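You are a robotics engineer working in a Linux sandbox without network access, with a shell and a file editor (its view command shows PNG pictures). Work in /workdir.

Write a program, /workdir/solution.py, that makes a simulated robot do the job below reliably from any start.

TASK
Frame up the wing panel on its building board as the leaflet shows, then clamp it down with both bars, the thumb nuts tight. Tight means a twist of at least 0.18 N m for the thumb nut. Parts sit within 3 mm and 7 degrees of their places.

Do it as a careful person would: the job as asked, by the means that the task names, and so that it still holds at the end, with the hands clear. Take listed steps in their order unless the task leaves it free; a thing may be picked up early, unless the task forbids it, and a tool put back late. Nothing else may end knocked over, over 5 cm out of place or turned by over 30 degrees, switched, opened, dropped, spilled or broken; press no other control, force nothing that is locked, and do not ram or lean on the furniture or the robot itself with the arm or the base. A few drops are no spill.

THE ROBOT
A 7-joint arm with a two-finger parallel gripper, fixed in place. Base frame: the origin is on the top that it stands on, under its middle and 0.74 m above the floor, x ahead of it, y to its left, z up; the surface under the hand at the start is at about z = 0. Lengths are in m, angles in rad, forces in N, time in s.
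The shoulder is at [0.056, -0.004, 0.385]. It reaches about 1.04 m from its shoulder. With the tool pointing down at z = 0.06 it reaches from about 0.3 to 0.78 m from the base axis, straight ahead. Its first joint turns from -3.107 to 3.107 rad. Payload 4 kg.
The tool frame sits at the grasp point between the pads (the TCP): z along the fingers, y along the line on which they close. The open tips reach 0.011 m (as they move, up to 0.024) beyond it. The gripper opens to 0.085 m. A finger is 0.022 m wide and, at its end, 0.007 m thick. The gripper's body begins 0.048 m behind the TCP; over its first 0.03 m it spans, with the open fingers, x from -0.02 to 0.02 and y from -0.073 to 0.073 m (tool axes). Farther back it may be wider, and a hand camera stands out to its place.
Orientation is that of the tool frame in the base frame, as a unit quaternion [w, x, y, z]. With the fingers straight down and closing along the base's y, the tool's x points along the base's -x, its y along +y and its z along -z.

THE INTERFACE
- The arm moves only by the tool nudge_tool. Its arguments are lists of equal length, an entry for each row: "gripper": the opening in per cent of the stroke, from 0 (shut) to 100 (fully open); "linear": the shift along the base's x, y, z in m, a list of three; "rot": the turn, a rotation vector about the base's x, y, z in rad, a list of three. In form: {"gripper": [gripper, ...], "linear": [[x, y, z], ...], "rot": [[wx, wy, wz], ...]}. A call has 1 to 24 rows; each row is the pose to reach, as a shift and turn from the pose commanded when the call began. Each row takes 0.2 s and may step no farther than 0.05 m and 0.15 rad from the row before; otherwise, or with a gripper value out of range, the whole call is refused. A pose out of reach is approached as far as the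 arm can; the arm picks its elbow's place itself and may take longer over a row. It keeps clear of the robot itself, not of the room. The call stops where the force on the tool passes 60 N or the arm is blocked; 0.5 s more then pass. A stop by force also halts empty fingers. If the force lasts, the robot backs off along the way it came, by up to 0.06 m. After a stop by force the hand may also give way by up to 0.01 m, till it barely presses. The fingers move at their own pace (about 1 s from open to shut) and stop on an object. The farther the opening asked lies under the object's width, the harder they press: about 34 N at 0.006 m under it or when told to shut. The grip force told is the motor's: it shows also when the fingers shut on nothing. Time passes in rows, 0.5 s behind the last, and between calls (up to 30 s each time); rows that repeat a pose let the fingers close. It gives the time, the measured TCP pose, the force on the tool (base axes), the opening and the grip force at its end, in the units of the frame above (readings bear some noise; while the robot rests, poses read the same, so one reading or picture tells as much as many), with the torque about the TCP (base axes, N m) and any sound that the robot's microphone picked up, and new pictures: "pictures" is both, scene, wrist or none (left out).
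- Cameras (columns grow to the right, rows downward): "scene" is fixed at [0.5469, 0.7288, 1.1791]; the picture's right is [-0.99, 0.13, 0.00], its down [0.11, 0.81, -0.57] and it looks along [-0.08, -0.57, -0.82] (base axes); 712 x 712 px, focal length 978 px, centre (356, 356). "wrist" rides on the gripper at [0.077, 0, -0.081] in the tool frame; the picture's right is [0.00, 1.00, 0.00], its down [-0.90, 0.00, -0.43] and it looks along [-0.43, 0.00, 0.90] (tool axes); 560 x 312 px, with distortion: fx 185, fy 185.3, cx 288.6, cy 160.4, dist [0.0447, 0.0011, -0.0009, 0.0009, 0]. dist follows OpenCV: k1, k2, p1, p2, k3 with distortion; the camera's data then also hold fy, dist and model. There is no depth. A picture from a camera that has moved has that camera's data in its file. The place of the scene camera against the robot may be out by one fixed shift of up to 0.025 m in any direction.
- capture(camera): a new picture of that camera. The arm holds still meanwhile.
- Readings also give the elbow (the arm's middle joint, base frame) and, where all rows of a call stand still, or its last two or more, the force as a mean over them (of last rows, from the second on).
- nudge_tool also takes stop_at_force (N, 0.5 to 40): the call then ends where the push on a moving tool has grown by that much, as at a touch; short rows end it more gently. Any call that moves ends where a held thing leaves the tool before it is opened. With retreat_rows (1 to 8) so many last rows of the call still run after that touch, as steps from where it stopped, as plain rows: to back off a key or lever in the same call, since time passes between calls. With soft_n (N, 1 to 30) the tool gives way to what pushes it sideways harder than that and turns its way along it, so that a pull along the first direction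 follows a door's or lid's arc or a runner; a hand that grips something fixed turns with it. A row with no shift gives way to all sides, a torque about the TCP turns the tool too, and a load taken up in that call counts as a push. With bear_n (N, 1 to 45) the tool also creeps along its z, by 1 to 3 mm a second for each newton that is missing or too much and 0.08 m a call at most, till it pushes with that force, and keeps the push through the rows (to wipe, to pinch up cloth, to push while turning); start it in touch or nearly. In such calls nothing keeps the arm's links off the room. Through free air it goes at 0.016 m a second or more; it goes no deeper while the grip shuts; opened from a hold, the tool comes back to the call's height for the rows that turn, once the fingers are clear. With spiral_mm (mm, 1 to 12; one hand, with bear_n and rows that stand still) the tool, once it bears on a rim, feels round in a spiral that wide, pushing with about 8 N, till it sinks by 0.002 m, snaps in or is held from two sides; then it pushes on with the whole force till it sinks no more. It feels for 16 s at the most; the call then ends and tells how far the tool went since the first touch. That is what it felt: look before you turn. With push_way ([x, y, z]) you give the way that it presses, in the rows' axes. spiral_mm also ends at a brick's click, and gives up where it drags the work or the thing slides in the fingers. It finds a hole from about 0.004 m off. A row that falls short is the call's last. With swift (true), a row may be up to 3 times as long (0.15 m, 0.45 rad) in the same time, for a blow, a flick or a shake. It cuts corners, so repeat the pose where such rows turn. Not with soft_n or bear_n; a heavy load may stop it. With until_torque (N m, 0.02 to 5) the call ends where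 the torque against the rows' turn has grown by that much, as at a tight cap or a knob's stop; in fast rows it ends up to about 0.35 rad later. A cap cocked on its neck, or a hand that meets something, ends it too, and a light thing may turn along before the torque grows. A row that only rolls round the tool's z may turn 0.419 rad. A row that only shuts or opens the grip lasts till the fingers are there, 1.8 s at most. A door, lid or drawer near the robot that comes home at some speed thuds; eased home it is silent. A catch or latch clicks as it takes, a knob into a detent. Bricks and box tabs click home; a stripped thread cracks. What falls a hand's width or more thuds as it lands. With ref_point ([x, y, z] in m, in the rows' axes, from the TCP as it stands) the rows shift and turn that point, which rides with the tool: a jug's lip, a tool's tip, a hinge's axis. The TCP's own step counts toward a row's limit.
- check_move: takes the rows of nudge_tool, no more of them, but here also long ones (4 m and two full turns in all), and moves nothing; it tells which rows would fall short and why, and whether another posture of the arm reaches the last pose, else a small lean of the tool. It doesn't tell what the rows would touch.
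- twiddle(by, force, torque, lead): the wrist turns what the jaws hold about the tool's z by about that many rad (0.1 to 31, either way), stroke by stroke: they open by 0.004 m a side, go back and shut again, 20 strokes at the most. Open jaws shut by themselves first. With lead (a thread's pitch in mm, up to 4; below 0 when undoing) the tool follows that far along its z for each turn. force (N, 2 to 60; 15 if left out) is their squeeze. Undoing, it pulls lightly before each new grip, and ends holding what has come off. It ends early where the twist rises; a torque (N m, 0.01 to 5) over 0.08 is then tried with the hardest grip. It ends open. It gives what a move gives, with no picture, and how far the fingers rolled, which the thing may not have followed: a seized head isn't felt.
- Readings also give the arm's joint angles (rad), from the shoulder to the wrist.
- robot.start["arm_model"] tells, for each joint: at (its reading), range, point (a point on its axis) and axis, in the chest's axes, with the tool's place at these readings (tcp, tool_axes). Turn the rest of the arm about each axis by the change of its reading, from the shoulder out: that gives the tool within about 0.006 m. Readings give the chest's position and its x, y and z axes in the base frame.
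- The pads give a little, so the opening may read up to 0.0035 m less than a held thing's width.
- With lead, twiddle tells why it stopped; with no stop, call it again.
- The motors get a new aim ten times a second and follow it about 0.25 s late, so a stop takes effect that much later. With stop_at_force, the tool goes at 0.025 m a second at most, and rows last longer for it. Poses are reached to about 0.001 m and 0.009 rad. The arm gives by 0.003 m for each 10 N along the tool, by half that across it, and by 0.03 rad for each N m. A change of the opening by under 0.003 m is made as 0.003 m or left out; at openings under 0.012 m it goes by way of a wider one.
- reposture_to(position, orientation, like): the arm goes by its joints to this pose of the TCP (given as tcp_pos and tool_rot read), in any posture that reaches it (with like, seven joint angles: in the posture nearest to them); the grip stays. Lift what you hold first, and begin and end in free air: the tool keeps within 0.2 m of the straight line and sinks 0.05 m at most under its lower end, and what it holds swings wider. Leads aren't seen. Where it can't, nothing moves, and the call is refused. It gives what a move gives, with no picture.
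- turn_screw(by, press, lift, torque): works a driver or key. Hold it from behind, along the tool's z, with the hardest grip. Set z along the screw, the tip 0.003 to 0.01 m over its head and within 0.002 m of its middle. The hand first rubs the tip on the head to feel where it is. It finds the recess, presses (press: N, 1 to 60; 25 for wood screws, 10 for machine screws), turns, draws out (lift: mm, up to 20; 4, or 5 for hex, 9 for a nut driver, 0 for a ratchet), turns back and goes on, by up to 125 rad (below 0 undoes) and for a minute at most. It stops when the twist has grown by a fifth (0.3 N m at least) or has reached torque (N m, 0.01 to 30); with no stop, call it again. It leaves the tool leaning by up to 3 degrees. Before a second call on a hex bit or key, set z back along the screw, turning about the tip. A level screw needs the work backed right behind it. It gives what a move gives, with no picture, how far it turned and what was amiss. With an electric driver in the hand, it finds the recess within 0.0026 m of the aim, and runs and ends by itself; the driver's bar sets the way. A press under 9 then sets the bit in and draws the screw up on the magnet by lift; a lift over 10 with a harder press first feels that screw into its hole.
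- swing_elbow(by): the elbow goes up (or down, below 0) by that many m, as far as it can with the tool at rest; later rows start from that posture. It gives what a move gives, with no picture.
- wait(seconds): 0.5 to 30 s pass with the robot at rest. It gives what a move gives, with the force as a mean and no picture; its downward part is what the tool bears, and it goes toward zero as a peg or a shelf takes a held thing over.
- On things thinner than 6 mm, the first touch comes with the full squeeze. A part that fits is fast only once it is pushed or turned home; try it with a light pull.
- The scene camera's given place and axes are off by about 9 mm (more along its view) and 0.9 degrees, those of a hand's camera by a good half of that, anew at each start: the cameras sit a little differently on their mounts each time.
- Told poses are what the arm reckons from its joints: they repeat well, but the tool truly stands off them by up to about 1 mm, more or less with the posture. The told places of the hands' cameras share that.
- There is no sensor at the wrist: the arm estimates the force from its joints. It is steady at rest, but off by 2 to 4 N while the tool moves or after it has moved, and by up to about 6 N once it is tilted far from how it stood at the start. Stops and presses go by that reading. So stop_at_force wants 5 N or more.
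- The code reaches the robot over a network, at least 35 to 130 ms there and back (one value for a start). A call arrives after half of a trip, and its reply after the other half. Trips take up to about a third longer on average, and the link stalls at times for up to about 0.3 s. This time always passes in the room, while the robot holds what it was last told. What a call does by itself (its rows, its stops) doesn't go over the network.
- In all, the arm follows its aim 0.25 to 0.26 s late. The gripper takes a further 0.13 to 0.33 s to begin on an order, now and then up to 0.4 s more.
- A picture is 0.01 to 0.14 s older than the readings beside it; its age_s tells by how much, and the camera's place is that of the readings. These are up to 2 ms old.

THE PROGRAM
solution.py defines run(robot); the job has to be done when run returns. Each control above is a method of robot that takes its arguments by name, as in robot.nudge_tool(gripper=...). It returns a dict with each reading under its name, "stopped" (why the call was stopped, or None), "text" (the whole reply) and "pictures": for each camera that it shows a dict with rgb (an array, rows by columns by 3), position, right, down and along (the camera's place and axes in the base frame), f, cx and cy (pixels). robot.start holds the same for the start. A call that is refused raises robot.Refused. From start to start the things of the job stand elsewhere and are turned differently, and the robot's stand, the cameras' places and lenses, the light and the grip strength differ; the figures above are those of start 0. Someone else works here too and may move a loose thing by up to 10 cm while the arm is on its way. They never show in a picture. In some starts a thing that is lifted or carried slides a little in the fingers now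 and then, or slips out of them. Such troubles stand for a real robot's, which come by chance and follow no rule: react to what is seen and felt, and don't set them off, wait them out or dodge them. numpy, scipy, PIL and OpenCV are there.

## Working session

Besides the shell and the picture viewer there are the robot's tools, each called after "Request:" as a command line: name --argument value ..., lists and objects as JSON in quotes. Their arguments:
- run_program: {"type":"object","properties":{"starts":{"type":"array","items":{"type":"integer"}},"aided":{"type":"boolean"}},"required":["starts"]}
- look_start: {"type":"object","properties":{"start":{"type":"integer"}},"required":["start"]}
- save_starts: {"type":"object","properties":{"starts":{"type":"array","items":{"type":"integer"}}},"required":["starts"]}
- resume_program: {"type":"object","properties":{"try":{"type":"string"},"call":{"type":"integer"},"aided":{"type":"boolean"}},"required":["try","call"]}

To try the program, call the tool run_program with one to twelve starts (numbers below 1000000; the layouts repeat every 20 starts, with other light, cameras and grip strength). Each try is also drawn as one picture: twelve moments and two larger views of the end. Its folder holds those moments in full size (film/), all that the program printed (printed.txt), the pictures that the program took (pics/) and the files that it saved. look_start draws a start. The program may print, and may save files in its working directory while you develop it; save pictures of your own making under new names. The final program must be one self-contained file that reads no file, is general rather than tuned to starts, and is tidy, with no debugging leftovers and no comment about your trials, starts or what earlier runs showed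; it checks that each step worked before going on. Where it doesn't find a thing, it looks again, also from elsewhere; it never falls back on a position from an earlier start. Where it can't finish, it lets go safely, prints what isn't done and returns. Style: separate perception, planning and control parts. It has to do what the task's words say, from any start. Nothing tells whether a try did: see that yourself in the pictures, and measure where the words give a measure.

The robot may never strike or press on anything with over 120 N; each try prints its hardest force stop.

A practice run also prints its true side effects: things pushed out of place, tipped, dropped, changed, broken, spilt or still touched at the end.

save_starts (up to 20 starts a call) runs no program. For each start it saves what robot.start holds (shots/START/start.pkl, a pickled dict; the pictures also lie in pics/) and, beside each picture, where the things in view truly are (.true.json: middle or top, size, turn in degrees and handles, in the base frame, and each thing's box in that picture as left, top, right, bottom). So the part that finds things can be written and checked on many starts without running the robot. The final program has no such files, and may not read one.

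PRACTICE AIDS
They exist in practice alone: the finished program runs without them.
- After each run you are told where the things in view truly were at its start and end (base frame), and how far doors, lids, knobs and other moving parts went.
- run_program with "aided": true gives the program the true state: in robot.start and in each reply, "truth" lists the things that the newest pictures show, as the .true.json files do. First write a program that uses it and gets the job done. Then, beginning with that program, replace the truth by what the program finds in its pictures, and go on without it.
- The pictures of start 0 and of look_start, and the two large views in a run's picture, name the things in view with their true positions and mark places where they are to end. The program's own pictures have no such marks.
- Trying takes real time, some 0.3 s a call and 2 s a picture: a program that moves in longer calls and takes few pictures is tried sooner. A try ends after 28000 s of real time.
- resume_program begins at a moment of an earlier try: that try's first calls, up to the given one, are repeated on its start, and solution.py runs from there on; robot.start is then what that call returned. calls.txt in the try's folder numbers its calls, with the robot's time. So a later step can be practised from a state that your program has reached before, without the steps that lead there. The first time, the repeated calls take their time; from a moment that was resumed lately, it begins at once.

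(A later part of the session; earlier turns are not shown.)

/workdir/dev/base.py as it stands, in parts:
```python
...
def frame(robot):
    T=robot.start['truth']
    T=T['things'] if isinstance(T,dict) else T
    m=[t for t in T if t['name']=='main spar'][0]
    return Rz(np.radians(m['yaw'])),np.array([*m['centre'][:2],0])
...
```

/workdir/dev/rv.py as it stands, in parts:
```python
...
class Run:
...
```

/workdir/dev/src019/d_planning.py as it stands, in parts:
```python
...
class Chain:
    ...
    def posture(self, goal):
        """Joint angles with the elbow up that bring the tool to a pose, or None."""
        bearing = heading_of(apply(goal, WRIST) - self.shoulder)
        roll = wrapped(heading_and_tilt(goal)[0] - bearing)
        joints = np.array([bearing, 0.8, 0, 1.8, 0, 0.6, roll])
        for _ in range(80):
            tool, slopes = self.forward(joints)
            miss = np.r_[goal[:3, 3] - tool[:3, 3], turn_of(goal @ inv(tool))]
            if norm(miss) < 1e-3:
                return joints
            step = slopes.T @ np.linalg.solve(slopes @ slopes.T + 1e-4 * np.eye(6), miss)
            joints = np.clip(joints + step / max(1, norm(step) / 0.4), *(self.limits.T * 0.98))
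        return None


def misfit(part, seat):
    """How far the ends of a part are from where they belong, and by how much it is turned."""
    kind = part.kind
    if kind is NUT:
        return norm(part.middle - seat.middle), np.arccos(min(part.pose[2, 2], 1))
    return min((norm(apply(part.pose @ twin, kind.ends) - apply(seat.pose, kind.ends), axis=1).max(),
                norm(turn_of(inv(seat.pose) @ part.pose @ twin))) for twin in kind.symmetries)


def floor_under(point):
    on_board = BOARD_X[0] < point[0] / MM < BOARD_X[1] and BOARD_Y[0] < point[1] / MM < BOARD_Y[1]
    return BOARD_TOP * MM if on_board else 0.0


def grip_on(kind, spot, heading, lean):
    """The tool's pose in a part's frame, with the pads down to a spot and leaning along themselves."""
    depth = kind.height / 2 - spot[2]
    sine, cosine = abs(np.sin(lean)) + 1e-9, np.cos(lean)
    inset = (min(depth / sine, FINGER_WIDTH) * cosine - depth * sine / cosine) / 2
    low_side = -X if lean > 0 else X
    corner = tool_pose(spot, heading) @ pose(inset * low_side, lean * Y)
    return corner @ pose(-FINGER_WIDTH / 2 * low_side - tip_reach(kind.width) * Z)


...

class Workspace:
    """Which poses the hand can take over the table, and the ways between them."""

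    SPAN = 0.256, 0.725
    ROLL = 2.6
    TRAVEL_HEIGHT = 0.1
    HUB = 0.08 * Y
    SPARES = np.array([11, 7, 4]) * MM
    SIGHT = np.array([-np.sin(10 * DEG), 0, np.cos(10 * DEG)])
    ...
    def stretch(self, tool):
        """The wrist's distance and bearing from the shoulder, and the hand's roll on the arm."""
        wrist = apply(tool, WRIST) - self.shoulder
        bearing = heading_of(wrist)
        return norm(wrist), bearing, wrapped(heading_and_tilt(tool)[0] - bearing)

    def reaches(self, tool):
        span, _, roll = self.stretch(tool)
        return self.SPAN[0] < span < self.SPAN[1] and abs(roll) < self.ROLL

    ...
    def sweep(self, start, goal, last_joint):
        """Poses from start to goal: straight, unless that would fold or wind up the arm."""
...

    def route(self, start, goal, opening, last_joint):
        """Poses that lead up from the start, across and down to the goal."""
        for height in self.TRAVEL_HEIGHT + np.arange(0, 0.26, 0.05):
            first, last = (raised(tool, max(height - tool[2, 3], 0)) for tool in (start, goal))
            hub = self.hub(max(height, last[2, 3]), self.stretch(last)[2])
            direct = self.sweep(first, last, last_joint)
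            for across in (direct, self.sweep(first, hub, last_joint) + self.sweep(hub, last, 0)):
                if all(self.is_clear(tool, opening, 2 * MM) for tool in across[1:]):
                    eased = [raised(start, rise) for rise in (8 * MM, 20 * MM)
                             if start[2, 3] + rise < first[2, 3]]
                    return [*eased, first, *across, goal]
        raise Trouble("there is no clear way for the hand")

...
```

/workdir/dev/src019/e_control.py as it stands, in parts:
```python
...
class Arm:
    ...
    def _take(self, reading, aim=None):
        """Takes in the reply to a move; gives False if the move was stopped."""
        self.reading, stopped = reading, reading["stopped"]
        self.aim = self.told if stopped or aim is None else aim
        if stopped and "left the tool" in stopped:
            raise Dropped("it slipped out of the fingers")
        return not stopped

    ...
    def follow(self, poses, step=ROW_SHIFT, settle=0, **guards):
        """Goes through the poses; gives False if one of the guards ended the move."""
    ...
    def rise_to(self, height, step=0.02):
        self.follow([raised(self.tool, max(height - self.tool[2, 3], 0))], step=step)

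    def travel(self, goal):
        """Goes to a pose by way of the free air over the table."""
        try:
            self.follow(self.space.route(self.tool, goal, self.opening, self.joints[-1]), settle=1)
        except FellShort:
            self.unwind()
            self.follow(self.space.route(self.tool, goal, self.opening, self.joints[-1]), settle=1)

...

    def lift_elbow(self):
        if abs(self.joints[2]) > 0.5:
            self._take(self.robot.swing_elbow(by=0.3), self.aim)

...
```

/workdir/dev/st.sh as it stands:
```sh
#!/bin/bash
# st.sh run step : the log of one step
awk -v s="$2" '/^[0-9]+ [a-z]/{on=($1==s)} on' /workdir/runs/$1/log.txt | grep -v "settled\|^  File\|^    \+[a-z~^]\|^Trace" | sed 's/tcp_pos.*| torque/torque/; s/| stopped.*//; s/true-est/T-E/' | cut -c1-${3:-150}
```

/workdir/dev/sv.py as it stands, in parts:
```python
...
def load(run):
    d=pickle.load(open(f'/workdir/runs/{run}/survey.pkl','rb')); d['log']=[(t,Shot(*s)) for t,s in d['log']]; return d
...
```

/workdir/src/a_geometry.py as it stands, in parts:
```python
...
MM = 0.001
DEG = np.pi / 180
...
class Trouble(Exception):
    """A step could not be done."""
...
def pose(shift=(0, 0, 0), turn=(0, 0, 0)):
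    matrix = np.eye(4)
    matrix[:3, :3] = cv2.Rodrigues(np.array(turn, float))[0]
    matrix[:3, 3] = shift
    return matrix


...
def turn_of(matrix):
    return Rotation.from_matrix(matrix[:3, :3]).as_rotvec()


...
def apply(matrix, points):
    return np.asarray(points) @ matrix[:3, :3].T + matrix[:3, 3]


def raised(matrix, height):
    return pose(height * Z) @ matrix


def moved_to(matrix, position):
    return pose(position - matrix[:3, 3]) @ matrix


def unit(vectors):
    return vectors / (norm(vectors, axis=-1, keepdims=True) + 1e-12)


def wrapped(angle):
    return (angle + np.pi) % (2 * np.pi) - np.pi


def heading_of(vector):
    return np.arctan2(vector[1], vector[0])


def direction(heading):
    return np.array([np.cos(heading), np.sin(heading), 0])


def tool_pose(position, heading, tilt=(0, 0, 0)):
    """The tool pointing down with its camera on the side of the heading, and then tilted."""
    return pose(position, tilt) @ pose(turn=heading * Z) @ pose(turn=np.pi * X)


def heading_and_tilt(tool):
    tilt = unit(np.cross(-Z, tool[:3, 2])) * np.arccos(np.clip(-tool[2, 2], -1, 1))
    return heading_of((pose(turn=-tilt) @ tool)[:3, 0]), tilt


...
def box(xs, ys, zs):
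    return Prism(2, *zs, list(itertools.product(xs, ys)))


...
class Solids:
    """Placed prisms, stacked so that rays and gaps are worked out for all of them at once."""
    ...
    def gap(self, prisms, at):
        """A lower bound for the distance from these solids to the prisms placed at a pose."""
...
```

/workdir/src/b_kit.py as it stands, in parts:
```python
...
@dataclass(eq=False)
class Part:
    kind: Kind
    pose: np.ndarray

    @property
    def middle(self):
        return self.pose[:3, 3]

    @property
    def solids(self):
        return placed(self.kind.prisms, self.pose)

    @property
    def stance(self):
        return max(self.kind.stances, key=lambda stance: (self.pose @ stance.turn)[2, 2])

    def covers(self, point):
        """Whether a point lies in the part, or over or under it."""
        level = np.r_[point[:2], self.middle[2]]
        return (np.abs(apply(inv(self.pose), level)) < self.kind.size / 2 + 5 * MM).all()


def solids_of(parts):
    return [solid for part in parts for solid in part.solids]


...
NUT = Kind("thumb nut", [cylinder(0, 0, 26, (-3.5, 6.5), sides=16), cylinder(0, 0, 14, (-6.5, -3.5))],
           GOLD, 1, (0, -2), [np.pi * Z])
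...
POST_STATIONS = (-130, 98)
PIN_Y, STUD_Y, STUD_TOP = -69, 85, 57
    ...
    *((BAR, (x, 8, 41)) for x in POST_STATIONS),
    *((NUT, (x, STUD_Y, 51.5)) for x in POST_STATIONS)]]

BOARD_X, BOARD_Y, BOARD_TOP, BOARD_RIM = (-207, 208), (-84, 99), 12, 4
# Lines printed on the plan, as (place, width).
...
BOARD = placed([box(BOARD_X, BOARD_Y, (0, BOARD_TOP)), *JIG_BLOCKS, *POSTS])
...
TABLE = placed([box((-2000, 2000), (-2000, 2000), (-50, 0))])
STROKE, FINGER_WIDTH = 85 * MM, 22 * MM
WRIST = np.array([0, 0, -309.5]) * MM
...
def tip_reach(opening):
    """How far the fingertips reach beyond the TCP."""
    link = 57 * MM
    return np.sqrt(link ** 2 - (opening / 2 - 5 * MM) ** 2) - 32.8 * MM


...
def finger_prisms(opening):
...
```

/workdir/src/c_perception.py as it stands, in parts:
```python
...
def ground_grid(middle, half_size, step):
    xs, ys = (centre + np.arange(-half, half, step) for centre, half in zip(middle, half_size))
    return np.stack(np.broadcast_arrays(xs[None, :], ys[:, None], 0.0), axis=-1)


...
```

```bash
cd /workdir; python - <<'EOF'
import re
p='src/d_planning.py'; s=open(p).read()

s=s.replace('''        bearing = heading_of(apply(goal, WRIST) - self.shoulder)
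        roll = wrapped(heading_and_tilt(goal)[0] - bearing)
        joints = np.array([bearing, 0.8, 0, 1.8, 0, 0.6, roll])
''','''        bearing = heading_of(apply(goal, WRIST) - self.shoulder)
        heading, tilt = heading_and_tilt(goal)
        joints = np.array([bearing, 0.8, 0, 1.8, 0, 0.6 - norm(tilt), wrapped(heading - bearing)])
''')

a=s.index('def misfit('); b=s.index('def floor_under')
s=s[:a]+'''def misfit(part, seat):
    """How far a part is from a seat, as a share of what is allowed."""
    kind = part.kind
    if kind is NUT:
        return max(norm(part.middle - seat.middle) / SEAT_PLAY,
                   np.arccos(min(part.pose[2, 2], 1)) / SEAT_TURN)
    offsets = [inv(seat.pose) @ part.pose @ twin for twin in kind.symmetries]
    return min(max(norm(apply(offset, kind.ends) - kind.ends, axis=1).max() / SEAT_PLAY,
                   norm(turn_of(offset)) / SEAT_TURN) for offset in offsets)


'''+s[b:]

a=s.index('def grip_on('); b=s.index('class Workspace')
s=s[:a]+'''def grip_on(stance, spot, heading, lean):
    """The tool's pose on a part in a stance: the pads down to a spot, leaning along themselves."""
    depth = stance.height / 2 - spot[2]
    sine, cosine = abs(np.sin(lean)) + 1e-9, np.cos(lean)
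    inset = (min(depth / sine, FINGER_WIDTH) * cosine - depth * sine / cosine) / 2
    low_side = -X if lean > 0 else X
    corner = tool_pose(spot, heading) @ pose(inset * low_side, lean * Y)
    return corner @ pose(-FINGER_WIDTH / 2 * low_side - tip_reach(stance.width) * Z)


# grip is the tool's pose in the frame of the held part; pick is its pose as the fingers shut.
Grasp = namedtuple("Grasp", "grip pick opening")


class NoGrasp(Trouble):
    """The part cannot be taken from where it lies."""


'''+s[b:]

a=s.index('    def route('); 
s=s[:a]+'''    def route(self, start, goal, opening, last_joint, load=None):
        """Poses that lead up from the start, across and down to the goal.

        The load is a held part, with its pose in the tool's frame.
        """
        def is_clear(tool):
            return self.is_clear(tool, opening, 2 * MM) and (
                load is None or self.fixtures.gap(load.kind.prisms, tool @ load.pose) > 2 * MM)

        for height in self.TRAVEL_HEIGHT + np.arange(0, 0.26, 0.05):
            first, last = (raised(tool, max(height - tool[2, 3], 0)) for tool in (start, goal))
            hub = self.hub(max(height, last[2, 3]), self.stretch(last)[2])
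            direct = self.sweep(first, last, last_joint)
            for across in (direct, self.sweep(first, hub, last_joint) + self.sweep(hub, last, 0)):
                if all(map(is_clear, across[1:])):
                    eased = [raised(start, rise) for rise in (8 * MM, 20 * MM)
                             if start[2, 3] + rise < first[2, 3]]
                    return [*eased, first, *across, goal]
        raise Trouble("there is no clear way for the hand")

    def holds(self, part, stance):
        """Ways to take a part by the sides that it has in a stance, the plainest first.

        The hand may lean along the part, slide along it, and be skew to it. A thin part that has
        tipped over allows much skew, for the pads set it straight as they shut.
        """
        kind, level = part.kind, part.pose @ stance.turn
        is_round = kind is NUT and stance.width > stance.height
        headings = heading_of(kind.axis) + np.arange(0, 360, 15 if is_round else 180) * DEG
        rolls = {h: abs(self.stretch(level @ tool_pose(stance.hold, h))[2]) for h in headings}
        slides = [0] if is_round else [0, 3, -3, 6, -6, 12, -12, 24, -24, 38, -38]
        skews = [0] if is_round else [0, 3, -3, 6, -6, 9, -9]
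        tipped = np.arctan2(level[2, :3] @ np.cross(Z, kind.axis), level[2, 2]) / DEG
        if stance.width < stance.height / 2:
            skews += list(-np.sign(tipped) * np.arange(15, min(abs(tipped), 35) + 3, 5))
        favourite = (0, 0, 24, -24)[part.balks % 4]

        def cost(option):
            heading, lean, slide, skew = option
            return 4 * rolls[heading] + abs(lean) + abs(slide - favourite) + 6 * abs(skew)

        options = itertools.product(headings, np.arange(-50, 51, 2.5), slides, skews)
        for heading, lean, slide, skew in sorted(options, key=cost):
            skewed = level @ pose(turn=skew * DEG * kind.axis)
            spot = stance.hold + slide * MM * kind.axis
            spot[2] += max(floor_under(part.middle) - 0.7 * MM - apply(skewed, spot)[2], 0)
            if abs(spot @ kind.axis) < kind.length / 3:
                grip = grip_on(stance, spot, heading, lean * DEG)
                width = stance.width + stance.height * np.sin(max(abs(skew) - 9, 0) * DEG)
                yield Grasp(stance.turn @ grip, skewed @ grip, round(width, 3))

    def can_work(self, tool):
        """Whether the arm reaches a pose, and the free air over it."""
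        over = moved_to(tool, np.r_[tool[:2, 3], self.TRAVEL_HEIGHT])
        return self.reaches(tool) and self.reaches(over)

    def grasp(self, part, stance, others, goals):
        """A grasp that can take the part and leave it at one of the goals; and that goal."""
        things = Solids(BOARD[1:] + solids_of(others))
        ground = Solids(TABLE + BOARD[:1])

        def has_room(tool, opening):
            fingers = finger_prisms(opening)
            return (things.gap(fingers, tool) > 0.3 * MM and ground.gap(fingers, tool) > -2 * MM
                    and self.is_clear(tool, opening, 3 * MM))

        def suits(tool, width):
            return self.can_work(tool) and has_room(tool, width + self.SPARES[-1])

        if (part.pose @ stance.turn)[2, 2] > np.cos(50 * DEG):
            for grip, pick, width in self.holds(part, stance):
                for goal in goals if suits(pick, width) else ():
                    if suits(goal @ grip, stance.width):
                        spare = next(spare for spare in self.SPARES if has_room(pick, width + spare))
                        return Grasp(grip, pick, width + spare), goal
        raise NoGrasp(f"the {part.kind.name} cannot be taken from where it lies")

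    def drag(self, part, others):
        """Where shut fingertips touch a part from above, and a shift that gives room beside it."""
        stance, things = part.stance, Solids(BOARD[1:] + solids_of(others))
        hold = next((hold for hold in self.holds(part, stance) if self.can_work(hold.pick)), None)
        if hold is None:
            raise Trouble(f"the {part.kind.name} is out of reach")
        fingers, across = finger_prisms(hold.opening + 8 * MM), unit(hold.pick[:3, 1] * (1, 1, 0))
        tightest = min(things.gap(part.kind.prisms, part.pose), 0) - MM

        def is_free(shift):
            return things.gap(part.kind.prisms, pose(shift) @ part.pose) > tightest

        def worth(shift):
            return min(things.gap(fingers, pose(shift) @ hold.pick), 2 * MM) - 0.01 * norm(shift)

        shifts = [shift for way in (across, -across)
                  for shift in itertools.takewhile(is_free, np.outer(range(1, 40), way * MM))]
        return raised(hold.pick, stance.height + 2 * MM), max(shifts, key=worth, default=0 * Z)

    def clearings(self, kind, others):
        """Spots on the table, in easy reach, where a part can lie along the board's span."""
        things = Solids(BOARD + solids_of(others))
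        room = [box((-kind.length / 2 / MM, kind.length / 2 / MM), (-15, 15), (1, 60))]
        spots = ground_grid((0.05, 0.04), (0.45, 0.21), 35 * MM).reshape(-1, 3)
        for spot in sorted(spots, key=lambda spot: abs(norm((spot - self.shoulder)[:2]) - 0.45)):
            tool = tool_pose(spot, np.pi * (spot[0] < self.shoulder[0]))
            if (min(things.gap(room, pose(spot)), self.fixtures.gap(room, pose(spot))) > 20 * MM
                    and self.can_work(tool) and self.is_clear(tool, STROKE, 10 * MM)):
                yield spot

    def ramp(self, upper_side, slope):
        """Two poses high over the table: one pointing down, and one with the fingers sloping up.

        In the second, the pad on the given side of the tool's y lies over the other one.
        """
        bearing = np.arcsin(-self.shoulder[1] / 0.77)
        bearing = np.pi - bearing if self.shoulder[0] > 0 else bearing
        outward, foot = direction(bearing), self.shoulder * (1, 1, 0)
        heading = bearing + upper_side * np.pi / 2
        tilt = (np.pi / 2 + slope) * np.cross(-Z, outward)
        return (tool_pose(foot + 0.5 * outward + 0.25 * Z, heading),
                tool_pose(foot + 0.77 * outward + 0.33 * Z, heading, tilt))
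'''
open(p,'w').write(s)

p='src/b_kit.py'; s=open(p).read()
s=s.replace('''class Part:
    kind: Kind
    pose: np.ndarray
''','''class Part:
    """A part, or a seat for one. balks counts the times that the fingers failed to take it."""

    kind: Kind
    pose: np.ndarray
    balks: int = 0
''')
s=s.replace('''    *((NUT, (x, STUD_Y, 51.5)) for x in POST_STATIONS)]]
''','''    *((NUT, (x, STUD_Y, 51.5)) for x in POST_STATIONS)]]
SEAT_PLAY, SEAT_TURN = 3 * MM, 7 * DEG
''')
open(p,'w').write(s)

p='src/e_control.py'; s=open(p).read()
a=s.index('    def travel('); b=s.index('    def lift_elbow')
s=s[:a]+'''    def travel(self, goal, load=None):
        """Goes to a pose by way of the free air over the table."""
        def route():
            return self.space.route(self.tool, goal, self.opening, self.joints[-1], load)

        try:
            self.follow(route(), settle=1)
        except FellShort:
            with contextlib.suppress(FellShort):
                self.rise_to(0.3)
            self.reposture(self.space.hub(0.3))
            self.follow(route(), settle=1)

    def reposture(self, goal):
        """Goes by the joints, in free air, to a pose with the elbow up."""
        goal = self.calibration.board @ goal
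        self._take(self.robot.reposture_to(
            position=goal[:3, 3].tolist(), like=self.chain.posture(goal).tolist(),
            orientation=np.roll(Rotation.from_matrix(goal[:3, :3]).as_quat(), 1).tolist()), goal)

'''+s[b:]
open(p,'w').write(s)
EOF
cd dev; bash build.sh; cat > t36.py <<'EOF'
from rv import *
for n in ('019_start0','019_start3','019_start17','019_start18','019_start9'):
    R=Run(n); sp=R.space; print(n,sp.shoulder)
    for side in (1,-1):
        for slope in (20,45):
            d,r=sp.ramp(side,slope*DEG)
            print(side,slope,r[:3,3],'y',r[:3,1],'z',r[:3,2],R.chain.posture(R.cal.board@d),R.chain.posture(R.cal.board@r))
EOF
python t36.py
```

```text
019_start0 [ 0.23 -0.22  0.38]
1 20 [-0.51  0.    0.33] y [ 0.33 -0.1   0.94] z [-0.9   0.27  0.34] [ 0.49  0.6   0.    1.55 -0.    0.99  1.57] [ 0.5   1.22  0.01  1.65 -0.   -1.65  1.56]
1 45 [-0.51  0.    0.33] y [ 0.68 -0.2   0.71] z [-0.68  0.2   0.71] [ 0.49  0.6   0.    1.55 -0.    0.99  1.57] [ 0.5   1.54  0.01  1.17 -0.01 -1.93  1.56]
-1 20 [-0.51  0.    0.33] y [-0.33  0.1  -0.94] z [-0.9   0.27  0.34] [ 0.49  0.6   0.    1.55 -0.    0.99 -1.57] [ 0.5   1.22  0.01  1.65 -0.   -1.65 -1.58]
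-1 45 [-0.51  0.    0.33] y [-0.68  0.2  -0.71] z [-0.68  0.2   0.71] [ 0.49  0.6   0.    1.55 -0.    0.99 -1.57] [ 0.5   1.54  0.01  1.17 -0.01 -1.93 -1.58]
019_start3 [ 0.17 -0.2   0.38]
1 20 [-0.57  0.    0.33] y [ 0.33 -0.09  0.94] z [-0.91  0.25  0.34] [ 1.3   0.6   0.    1.55 -0.    0.99  1.57] [ 1.31  1.22  0.01  1.65 -0.   -1.65  1.56]
1 45 [-0.57  0.    0.33] y [ 0.68 -0.19  0.71] z [-0.68  0.19  0.71] [ 1.3   0.6   0.    1.55 -0.    0.99  1.57] [ 1.31  1.54  0.01  1.17 -0.01 -1.93  1.56]
-1 20 [-0.57  0.    0.33] y [-0.33  0.09 -0.94] z [-0.91  0.25  0.34] [ 1.3   0.6   0.    1.55 -0.    0.99 -1.57] [ 1.31  1.22  0.01  1.65 -0.   -1.65 -1.58]
-1 45 [-0.57  0.    0.33] y [-0.68  0.19 -0.71] z [-0.68  0.19  0.71] [ 1.3   0.6   0.    1.55 -0.    0.99 -1.57] [ 1.31  1.54  0.01  1.17 -0.01 -1.93 -1.58]
019_start17 [-0.39 -0.22  0.38]
1 20 [ 0.35 -0.    0.33] y [-0.33 -0.1   0.94] z [0.9  0.27 0.34] [-0.5   0.6   0.    1.55 -0.    0.99  1.57] [-0.49  1.22  0.01  1.65 -0.   -1.65  1.56]
1 45 [ 0.35 -0.    0.33] y [-0.68 -0.2   0.71] z [0.68 0.2  0.71] [-0.5   0.6   0.    1.55 -0.    0.99  1.57] [-0.49  1.54  0.01  1.17 -0.01 -1.93  1.56]
-1 20 [ 0.35 -0.    0.33] y [ 0.33  0.1  -0.94] z [0.9  0.27 0.34] [-0.5   0.6   0.    1.55 -0.    0.99 -1.57] [-0.49  1.22  0.01  1.65 -0.   -1.65 -1.58]
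-1 45 [ 0.35 -0.    0.33] y [ 0.68  0.2  -0.71] z [0.68 0.2  0.71] [-0.5   0.6   0.    1.55 -0.    0.99 -1.57] [-0.49  1.54  0.01  1.17 -0.01 -1.93 -1.58]
019_start18 [ 0.23 -0.22  0.38]
1 20 [-0.51  0.    0.33] y [ 0.33 -0.1   0.94] z [-0.9   0.27  0.34] [0.49 0.6  0.   1.55 0.   0.99 1.57] [ 0.5   1.22  0.01  1.65 -0.   -1.65  1.56]
1 45 [-0.51  0.    0.33] y [ 0.68 -0.2   0.71] z [-0.68  0.2   0.71] [0.49 0.6  0.   1.55 0.   0.99 1.57] [ 0.5   1.54  0.01  1.17 -0.01 -1.93  1.56]
-1 20 [-0.51  0.    0.33] y [-0.33  0.1  -0.94] z [-0.9   0.27  0.34] [ 0.49  0.6   0.    1.55  0.    0.99 -1.57] [ 0.5   1.22  0.01  1.65 -0.   -1.65 -1.58]
-1 45 [-0.51  0.    0.33] y [-0.68  0.2  -0.71] z [-0.68  0.2   0.71] [ 0.49  0.6   0.    1.55  0.    0.99 -1.57] [ 0.5   1.54  0.01  1.17 -0.01 -1.93 -1.58]
019_start9 [ 0.26 -0.21  0.38]
1 20 [-0.48  0.    0.33] y [ 0.33 -0.09  0.94] z [-0.9   0.26  0.34] [-0.28  0.6   0.    1.55 -0.    0.99  1.57] [-0.28  1.22  0.01  1.65 -0.   -1.65  1.56]
1 45 [-0.48  0.    0.33] y [ 0.68 -0.19  0.71] z [-0.68  0.19  0.71] [-0.28  0.6   0.    1.55 -0.    0.99  1.57] [-0.27  1.54  0.01  1.17 -0.01 -1.93  1.56]
-1 20 [-0.48  0.    0.33] y [-0.33  0.09 -0.94] z [-0.9   0.26  0.34] [-0.28  0.6   0.    1.55 -0.    0.99 -1.57] [-0.28  1.22  0.01  1.65 -0.   -1.65 -1.58]
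-1 45 [-0.48  0.    0.33] y [-0.68  0.19 -0.71] z [-0.68  0.19  0.71] [-0.28  0.6   0.    1.55 -0.    0.99 -1.57] [-0.27  1.54  0.01  1.17 -0.01 -1.93 -1.58]
```

```bash
cd /workdir; for s in 0 1 2 3 9 14 17 18; do echo -n "$s: "; grep -h "fit locate" runs/019_start$s/log.txt | awk '{printf "%s/%s ", $4,$5}'; echo; done; for s in 0 1 2 3 9 14 17 18; do echo -n "$s: "; grep -h "fit pick" runs/019_start$s/log.txt | awk '{printf "%s/%s ", $4,$5}'; echo; done; cd dev; ./st.sh 019_start3 15 170; ./st.sh 019_start18 15 170;  ./st.sh 019_start14 15 170; ./st.sh 019_start1 15 170
```

```text
0: 0.92/175 0.95/174 0.93/163 0.94/77 0.94/101 0.96/161 0.96/162 0.96/161 0.98/162 0.97/161 0.93/151 0.46/52 0.93/138 
1: 0.91/201 0.90/188 0.94/171 0.97/77 0.98/106 0.96/165 0.88/149 0.87/144 0.96/161 0.95/156 0.95/156 0.94/154 0.96/153 0.95/147 1.00/113 0.90/140 0.96/109 0.94/201 0.92/195 0.93/199 0.92/195 0.89/191 0.00/0 0.89/68 0.95/72 0.81/38 0.85/39 
2: 0.92/208 0.92/202 0.95/173 0.98/85 0.96/108 0.00/0 0.88/130 0.87/148 0.92/156 0.97/171 0.97/165 0.98/170 0.96/171 0.95/162 0.96/166 0.96/166 0.96/155 0.99/107 0.94/105 0.95/206 0.95/193 1.00/47 0.98/44 
3: 0.84/185 0.89/192 0.95/172 0.95/78 0.97/103 0.94/158 0.94/164 0.93/159 0.96/158 0.94/151 0.94/147 0.94/151 0.94/148 0.87/123 0.90/136 0.98/118 0.96/252 0.77/110 0.83/124 0.88/136 0.17/23 0.43/50 
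9: 0.85/197 0.89/207 0.85/177 0.98/81 0.94/103 0.91/157 0.94/162 0.91/157 0.88/144 0.96/162 0.89/145 0.93/159 0.95/160 0.70/115 0.97/116 0.82/98 0.92/205 0.90/188 0.98/51 0.98/49 
14: 0.90/208 0.93/210 0.98/184 0.98/87 0.96/110 0.94/160 0.95/167 0.98/171 0.96/166 0.92/163 0.94/159 0.14/24 0.89/131 0.98/167 0.96/164 0.94/152 1.00/117 0.93/128 0.95/129 0.87/113 0.95/208 0.92/187 0.88/42 1.00/46 
17: 0.94/191 0.93/196 0.97/173 0.95/81 0.92/102 0.94/169 0.92/159 0.94/161 0.97/165 0.96/172 0.96/156 0.96/170 0.97/169 0.88/134 1.00/112 0.83/115 0.96/208 0.92/199 0.98/46 0.98/46 
18: 0.91/207 0.93/201 0.99/172 0.98/87 0.95/108 0.95/167 0.96/170 0.96/164 0.97/171 0.98/167 0.94/163 0.98/163 0.96/161 0.94/148 0.99/117 0.95/127 0.80/99 0.96/203 0.91/194 0.94/201 1.00/41 0.91/42 
0: 1.00/52 1.00/49 1.00/56 0.97/72 0.99/73 1.00/74 0.97/72 1.00/74 1.00/74 1.00/74 0.99/73 1.00/74 
1: 0.96/75 1.00/77 1.00/66 0.99/73 0.99/73 0.96/71 0.96/71 0.97/72 0.97/72 0.97/72 0.97/72 0.96/71 1.00/74 1.00/71 1.00/67 0.97/88 0.93/40 1.00/88 1.00/88 0.92/69 0.93/71 0.92/70 0.00/0 0.50/19 0.55/21 1.00/38 
2: 0.99/79 1.00/76 1.00/64 0.94/66 0.96/67 0.97/68 0.97/68 0.92/48 0.97/68 0.97/68 0.97/68 0.94/66 0.99/73 0.96/67 0.97/68 1.00/64 1.00/64 0.97/88 1.00/88 1.00/88 0.62/15 0.87/33 
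3: 0.69/65 1.00/93 0.90/64 1.00/74 0.97/72 0.97/72 0.96/71 1.00/74 0.99/73 0.95/70 0.95/70 0.96/71 0.96/71 0.96/70 0.79/41 0.99/67 1.00/91 0.99/90 0.98/42 0.94/44 0.78/35 
9: 0.99/85 1.00/93 0.99/70 1.00/70 1.00/70 0.91/64 0.91/67 0.92/68 0.93/69 0.93/65 0.97/72 0.97/68 0.90/63 0.82/56 1.00/66 0.98/89 1.00/88 1.00/88 0.82/31 0.76/29 
14: 0.97/93 1.00/92 1.00/70 0.99/73 0.97/72 0.97/72 0.97/72 1.00/74 0.97/72 0.96/71 0.97/72 0.97/72 1.00/74 1.00/74 1.00/72 1.00/68 0.99/90 0.98/43 1.00/45 1.00/88 1.00/88 0.68/26 0.87/33 
17: 0.97/61 1.00/66 1.00/64 0.95/70 0.99/73 0.96/71 0.96/71 1.00/74 0.97/72 1.00/74 1.00/74 0.99/73 1.00/74 1.00/67 1.00/66 1.00/91 1.00/88 1.00/88 1.00/32 1.00/38 
18: 0.99/87 1.00/85 1.00/63 0.99/73 0.99/73 0.96/71 0.96/71 0.97/72 0.97/72 0.96/71 0.96/71 0.97/72 1.00/74 0.98/63 1.00/64 0.98/89 0.91/39 0.99/87 0.99/87 0.94/74 0.95/36 0.74/28 
15 tip block call 413 t 554.1
   grasp [271.6 168.9 16.8] [-0.0 23.8 24.4 90.0 -5.0 -0.0 48.0]
   fit pick #115 1.00 91 [-0.1 -0.1 0.1 -0.1 0.0 -0.1] T-E [0.3 0.3 0.1] yaw 0.1 tilt 0.0
   touch [0.0 -0.3 0.2] [0.6 0.1 -0.6]  call 418
   ! nudge_tool stopped in row 2: the force on the tool passed its limit at 60 N (the readings are from after the stop); the commanded pose is now the measured one 
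   fit locate #118 0.96 252 [-12.0 2.8 0.0 0.1 -0.0 -15.6] T-E [-0.7 -0.5 0.0] yaw -0.3 tilt 0.0
   misfit 192.4 15.7 [80.5 168.7 -10.0 -0.0 -0.0 -15.7] | seat T-E [79.8 168.2 -10.0] yaw -16.0 tilt 0.0
   grasp [259.5 171.6 17.0] [-0.0 23.8 24.4 74.3 -4.8 1.4 48.0]
   fit pick #119 0.99 90 [-0.2 -0.0 0.1 -0.0 0.0 -0.1] T-E [-0.5 -0.5 -0.0] yaw -0.2 tilt 0.0
   touch [-0.5 0.6 -0.5] [0.0 -0.3 -0.4]  call 431
   fit held #120 0.82 46 [0.2 -0.4 -0.0 -0.0 -0.0 0.0] T-E [0.1 -0.0 -0.7] yaw 0.2 tilt 0.0
   touch [-0.0 -0.8 0.8] [-0.2 0.1 0.4]  call 440
   fit locate #123 0.77 110 [1.9 -0.9 5.2 0.3 16.7 -0.4] T-E [-0.1 0.1 -0.2] yaw -0.6 tilt 20.0
   misfit 6.0 16.7 [1.9 -0.9 5.2 0.3 16.7 -0.4] | seat T-E [1.8 -0.8 5.0] yaw -1.0 tilt 20.0
   grasp [180.9 2.0 32.2] [-0.0 23.8 24.4 90.3 -4.7 16.7 48.0]
   fit pick #124 0.98 42 [0.1 -0.4 0.1 -0.1 0.0 -0.1] T-E [-0.3 0.6 -0.2] yaw -0.4 tilt 20.0
   touch [0.3 -0.4 -0.6] [0.1 -0.7 -0.6]  call 453
   fit held #125 0.80 44 [-0.0 -0.6 0.0 -0.0 0.0 -0.0] T-E [0.2 0.6 -0.1] yaw -1.0 tilt 4.0
   touch [-0.3 -0.1 -0.1] [-0.1 -0.8 0.7]  call 459
   fit locate #128 0.83 124 [-0.3 0.6 5.4 -3.7 14.6 -2.7] T-E [0.1 -0.4 0.6] yaw 0.2 tilt 16.0
   misfit 9.7 15.3 [-0.3 0.6 5.4 -3.7 14.6 -2.7] | seat T-E [-0.2 0.2 6.0] yaw -3.0 tilt 16.0
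   grasp [178.7 3.5 32.4] [-0.0 23.8 24.4 88.0 -8.4 14.8 48.0]
   fit pick #129 0.94 44 [0.2 -0.3 0.1 -0.1 0.0 -0.1] T-E [-0.1 -0.1 0.5] yaw 0.3 tilt 16.0
   touch [-0.4 0.3 0.2] [-0.9 -0.7 0.5]  call 472
   fit held #130 0.78 43 [0.1 -1.0 0.0 -0.0 -0.0 -0.0] T-E [0.8 1.0 0.3] yaw 0.0 tilt 2.0
   touch [0.0 0.3 0.0] [-0.2 0.7 -1.1]  call 478
   fit locate #133 0.88 136 [3.0 1.5 5.0 0.5 14.4 -1.0] T-E [0.8 -0.3 -0.0] yaw -0.0 tilt 19.0
   misfit 6.9 14.4 [3.0 1.5 5.0 0.5 14.4 -1.0] | seat T-E [3.8 1.2 5.0] yaw -1.0 tilt 19.0
   grasp [182.0 4.4 32.0] [-0.0 23.8 24.4 89.6 -4.4 14.4 48.0]
   fit pick #134 0.78 35 [0.1 -0.3 0.1 -0.0 0.0 -0.2] T-E [0.7 0.0 -0.1] yaw 0.2 tilt 19.0
   touch [0.5 0.5 0.1] [0.3 -0.7 -0.7]  call 490
   ! nudge_tool stopped in row 1: the held thing left the tool; the commanded pose is now the measured one 
   fit locate #137 0.17 23 [-4.7 -1.8 1.3 -5.7 -14.4 0.5] T-E [35.9 2.8 -19.5] yaw -2.0 tilt 36.0
   SEARCH [array([214.5, 5.1, 14.6, -0.8, 35.2, -1.3]), array([203.3, 3.6, 5.6, -1.0, 84.2, -2.1])]
   fit locate #143 0.43 50 [-3.2 1.7 2.8 0.7 5.8 1.1] T-E [8.0 -0.3 5.9] yaw 88.3 tilt 36.0
   misfit 34.0 90.0 [26.8 2.5 -17.9 0.5 90.0 -1.9] | seat T-E [34.8 2.2 -12.0] yaw -2.0 tilt 36.0
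   grasp [205.8 5.4 9.1] None
    DEV(B,first)
<run_path>.Trouble: the tip block cannot be taken from where it lies

15 tip block call 368 t 517.3
   grasp [262.2 170.4 16.8] [-0.0 22.9 24.0 90.2 -2.5 -0.0 48.0]
   fit pick #109 0.98 89 [-0.0 -0.0 0.0 0.0 0.0 -0.2] T-E [-0.5 -0.1 0.2] yaw 0.1 tilt 0.0
   touch [0.3 -0.2 -0.3] [0.9 0.1 2.6]  call 375
   fit held #110 0.81 46 [0.3 -0.9 0.0 -0.0 -0.0 0.0] T-E [0.2 0.3 0.5] yaw -0.4 tilt 0.0
   touch [-0.2 -0.0 -0.0] [-1.5 -0.7 4.6]  call 383
   fit locate #113 0.95 127 [0.7 -0.6 5.2 -0.2 17.8 -2.7] T-E [-0.1 -0.4 -0.2] yaw -0.2 tilt 20.0
   misfit 6.1 18.0 [0.7 -0.6 5.2 -0.2 17.8 -2.7] | seat T-E [0.6 -0.9 5.0] yaw -3.0 tilt 20.0
   grasp [179.7 2.3 32.2] [-0.0 22.9 24.0 87.7 -2.3 17.9 48.0]
   fit pick #114 0.91 39 [0.6 -0.2 0.0 0.0 0.0 -0.2] T-E [-0.6 -0.1 0.0] yaw 0.0 tilt 20.0
   touch [-0.4 -0.4 -0.4] [-2.0 -1.0 2.4]  call 396
   fit held #115 0.82 49 [0.2 -0.8 0.0 -0.0 0.0 -0.0] T-E [0.1 0.5 0.4] yaw -0.9 tilt 1.0
   touch [-0.2 -0.0 0.6] [-1.1 0.0 4.5]  call 403
   fit locate #118 0.80 99 [0.7 -0.0 -0.2 -0.0 -0.0 0.8] T-E [-0.0 0.5 0.2] yaw 0.2 tilt 0.0
   misfit 1.5 0.8 [0.7 -0.0 -0.2 -0.0 -0.0 0.8] | seat T-E [0.6 0.5 0.0] yaw 1.0 tilt 0.0
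15 tip block call 386 t 516.9
   grasp [262.2 170.2 17.0] [-0.0 22.0 23.6 90.1 -0.0 -0.0 48.0]
   fit pick #119 0.99 90 [0.1 0.2 -0.0 0.0 0.0 -0.1] T-E [-0.7 -0.2 0.0] yaw 0.1 tilt 0.0
   touch [0.0 0.5 0.7] [-0.3 0.4 2.0]  call 392
   fit held #120 0.65 37 [-0.1 0.6 -0.0 0.0 0.0 -0.0] T-E [-0.0 -5.2 -0.9] yaw -1.7 tilt 2.0
   touch [-0.5 0.1 0.4] [-0.6 0.6 3.2]  call 400
   fit locate #123 0.93 128 [1.6 -4.9 5.2 -0.5 18.0 -4.0] T-E [-0.2 0.4 -0.2] yaw 0.3 tilt 20.0
   misfit 8.5 18.5 [1.6 -4.9 5.2 -0.5 18.0 -4.0] | seat T-E [1.4 -4.5 5.0] yaw -4.0 tilt 20.0
   grasp [180.6 -2.0 32.2] [-0.0 22.9 24.0 86.3 -2.4 18.2 48.0]
   fit pick #124 0.98 43 [0.4 -0.6 0.0 -0.0 0.0 -0.3] T-E [-0.6 1.0 -0.1] yaw 0.6 tilt 20.0
   touch [-0.0 -0.0 0.4] [-1.0 -1.1 0.3]  call 411
   fit held #125 0.88 51 [0.0 0.5 0.0 -0.0 0.0 -0.0] T-E [-0.1 0.2 0.3] yaw -0.9 tilt 2.0
   touch [-0.2 -0.0 -0.2] [0.5 0.4 3.3]  call 419
   fit locate #128 0.95 129 [0.3 0.0 5.2 -3.7 14.1 -2.0] T-E [-0.3 -0.3 -0.2] yaw -0.5 tilt 16.0
   misfit 9.1 14.7 [0.3 0.0 5.2 -3.7 14.1 -2.0] | seat T-E [-0.1 -0.2 5.0] yaw -3.0 tilt 16.0
   grasp [179.3 2.9 32.2] [-0.0 22.0 23.6 88.0 -3.5 14.1 48.0]
   fit pick #129 1.00 45 [0.3 -0.5 0.0 -0.0 0.0 -0.2] T-E [-0.6 0.2 -0.2] yaw -0.3 tilt 16.0
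   touch [0.4 -0.2 -0.3] [0.5 0.6 0.9]  call 431
   fit held #130 0.84 49 [0.1 0.2 0.0 -0.0 0.0 -0.0] T-E [0.3 -0.4 0.6] yaw -0.8 tilt 1.0
   touch [0.8 0.3 -0.1] [0.3 0.3 1.3]  call 440
   fit locate #133 0.87 113 [0.9 0.2 0.2 -0.0 -0.0 -1.0] T-E [-0.3 0.3 -0.2] yaw -0.0 tilt 0.0
   misfit 1.9 1.0 [0.9 0.2 0.2 -0.0 -0.0 -1.0] | seat T-E [0.6 0.5 0.0] yaw -1.0 tilt 0.0
15 tip block call 381 t 532.0
   grasp [262.3 170.3 16.8] [-0.0 22.9 24.0 90.0 -2.5 -0.0 48.0]
   fit pick #109 0.97 88 [-0.2 -0.3 0.0 0.0 0.0 -0.1] T-E [-0.5 0.3 0.2] yaw 0.0 tilt 0.0
   touch [0.5 -0.7 -0.1] [-0.7 0.0 -1.0]  call 386
   fit held #110 0.82 47 [0.1 0.5 0.0 -0.0 -0.0 -0.0] T-E [-0.4 -1.0 0.5] yaw -0.8 tilt 0.0
   touch [0.3 -0.0 -0.0] [-1.7 -1.1 -0.2]  call 392
   fit locate #113 0.90 140 [2.2 -0.6 5.1 -0.0 17.2 -1.0] T-E [-0.1 -0.3 -0.1] yaw 0.0 tilt 19.0
   misfit 5.9 17.2 [2.2 -0.6 5.1 -0.0 17.2 -1.0] | seat T-E [2.1 -0.9 5.0] yaw -1.0 tilt 19.0
   grasp [181.2 2.3 32.1] [-0.0 22.9 24.0 89.4 -2.4 17.2 48.0]
   fit pick #114 0.93 40 [0.4 -0.4 0.0 -0.0 0.0 -0.3] T-E [-0.5 0.0 -0.0] yaw 0.4 tilt 19.0
   touch [-0.4 0.2 0.2] [-0.9 -1.2 0.2]  call 405
   fit held #115 0.81 47 [0.1 0.3 0.0 -0.0 0.0 -0.0] T-E [0.2 -0.2 -0.5] yaw -0.9 tilt 2.0
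   touch [0.1 -0.6 0.6] [-1.2 -1.3 -0.2]  call 413
   fit locate #118 0.96 109 [0.4 0.1 -0.1 -0.0 -0.0 1.8] T-E [-0.5 -0.3 0.1] yaw 0.2 tilt 0.0
   misfit 2.2 1.8 [0.4 0.1 -0.1 -0.0 -0.0 1.8] | seat T-E [-0.1 -0.2 0.0] yaw 2.0 tilt 0.0
```

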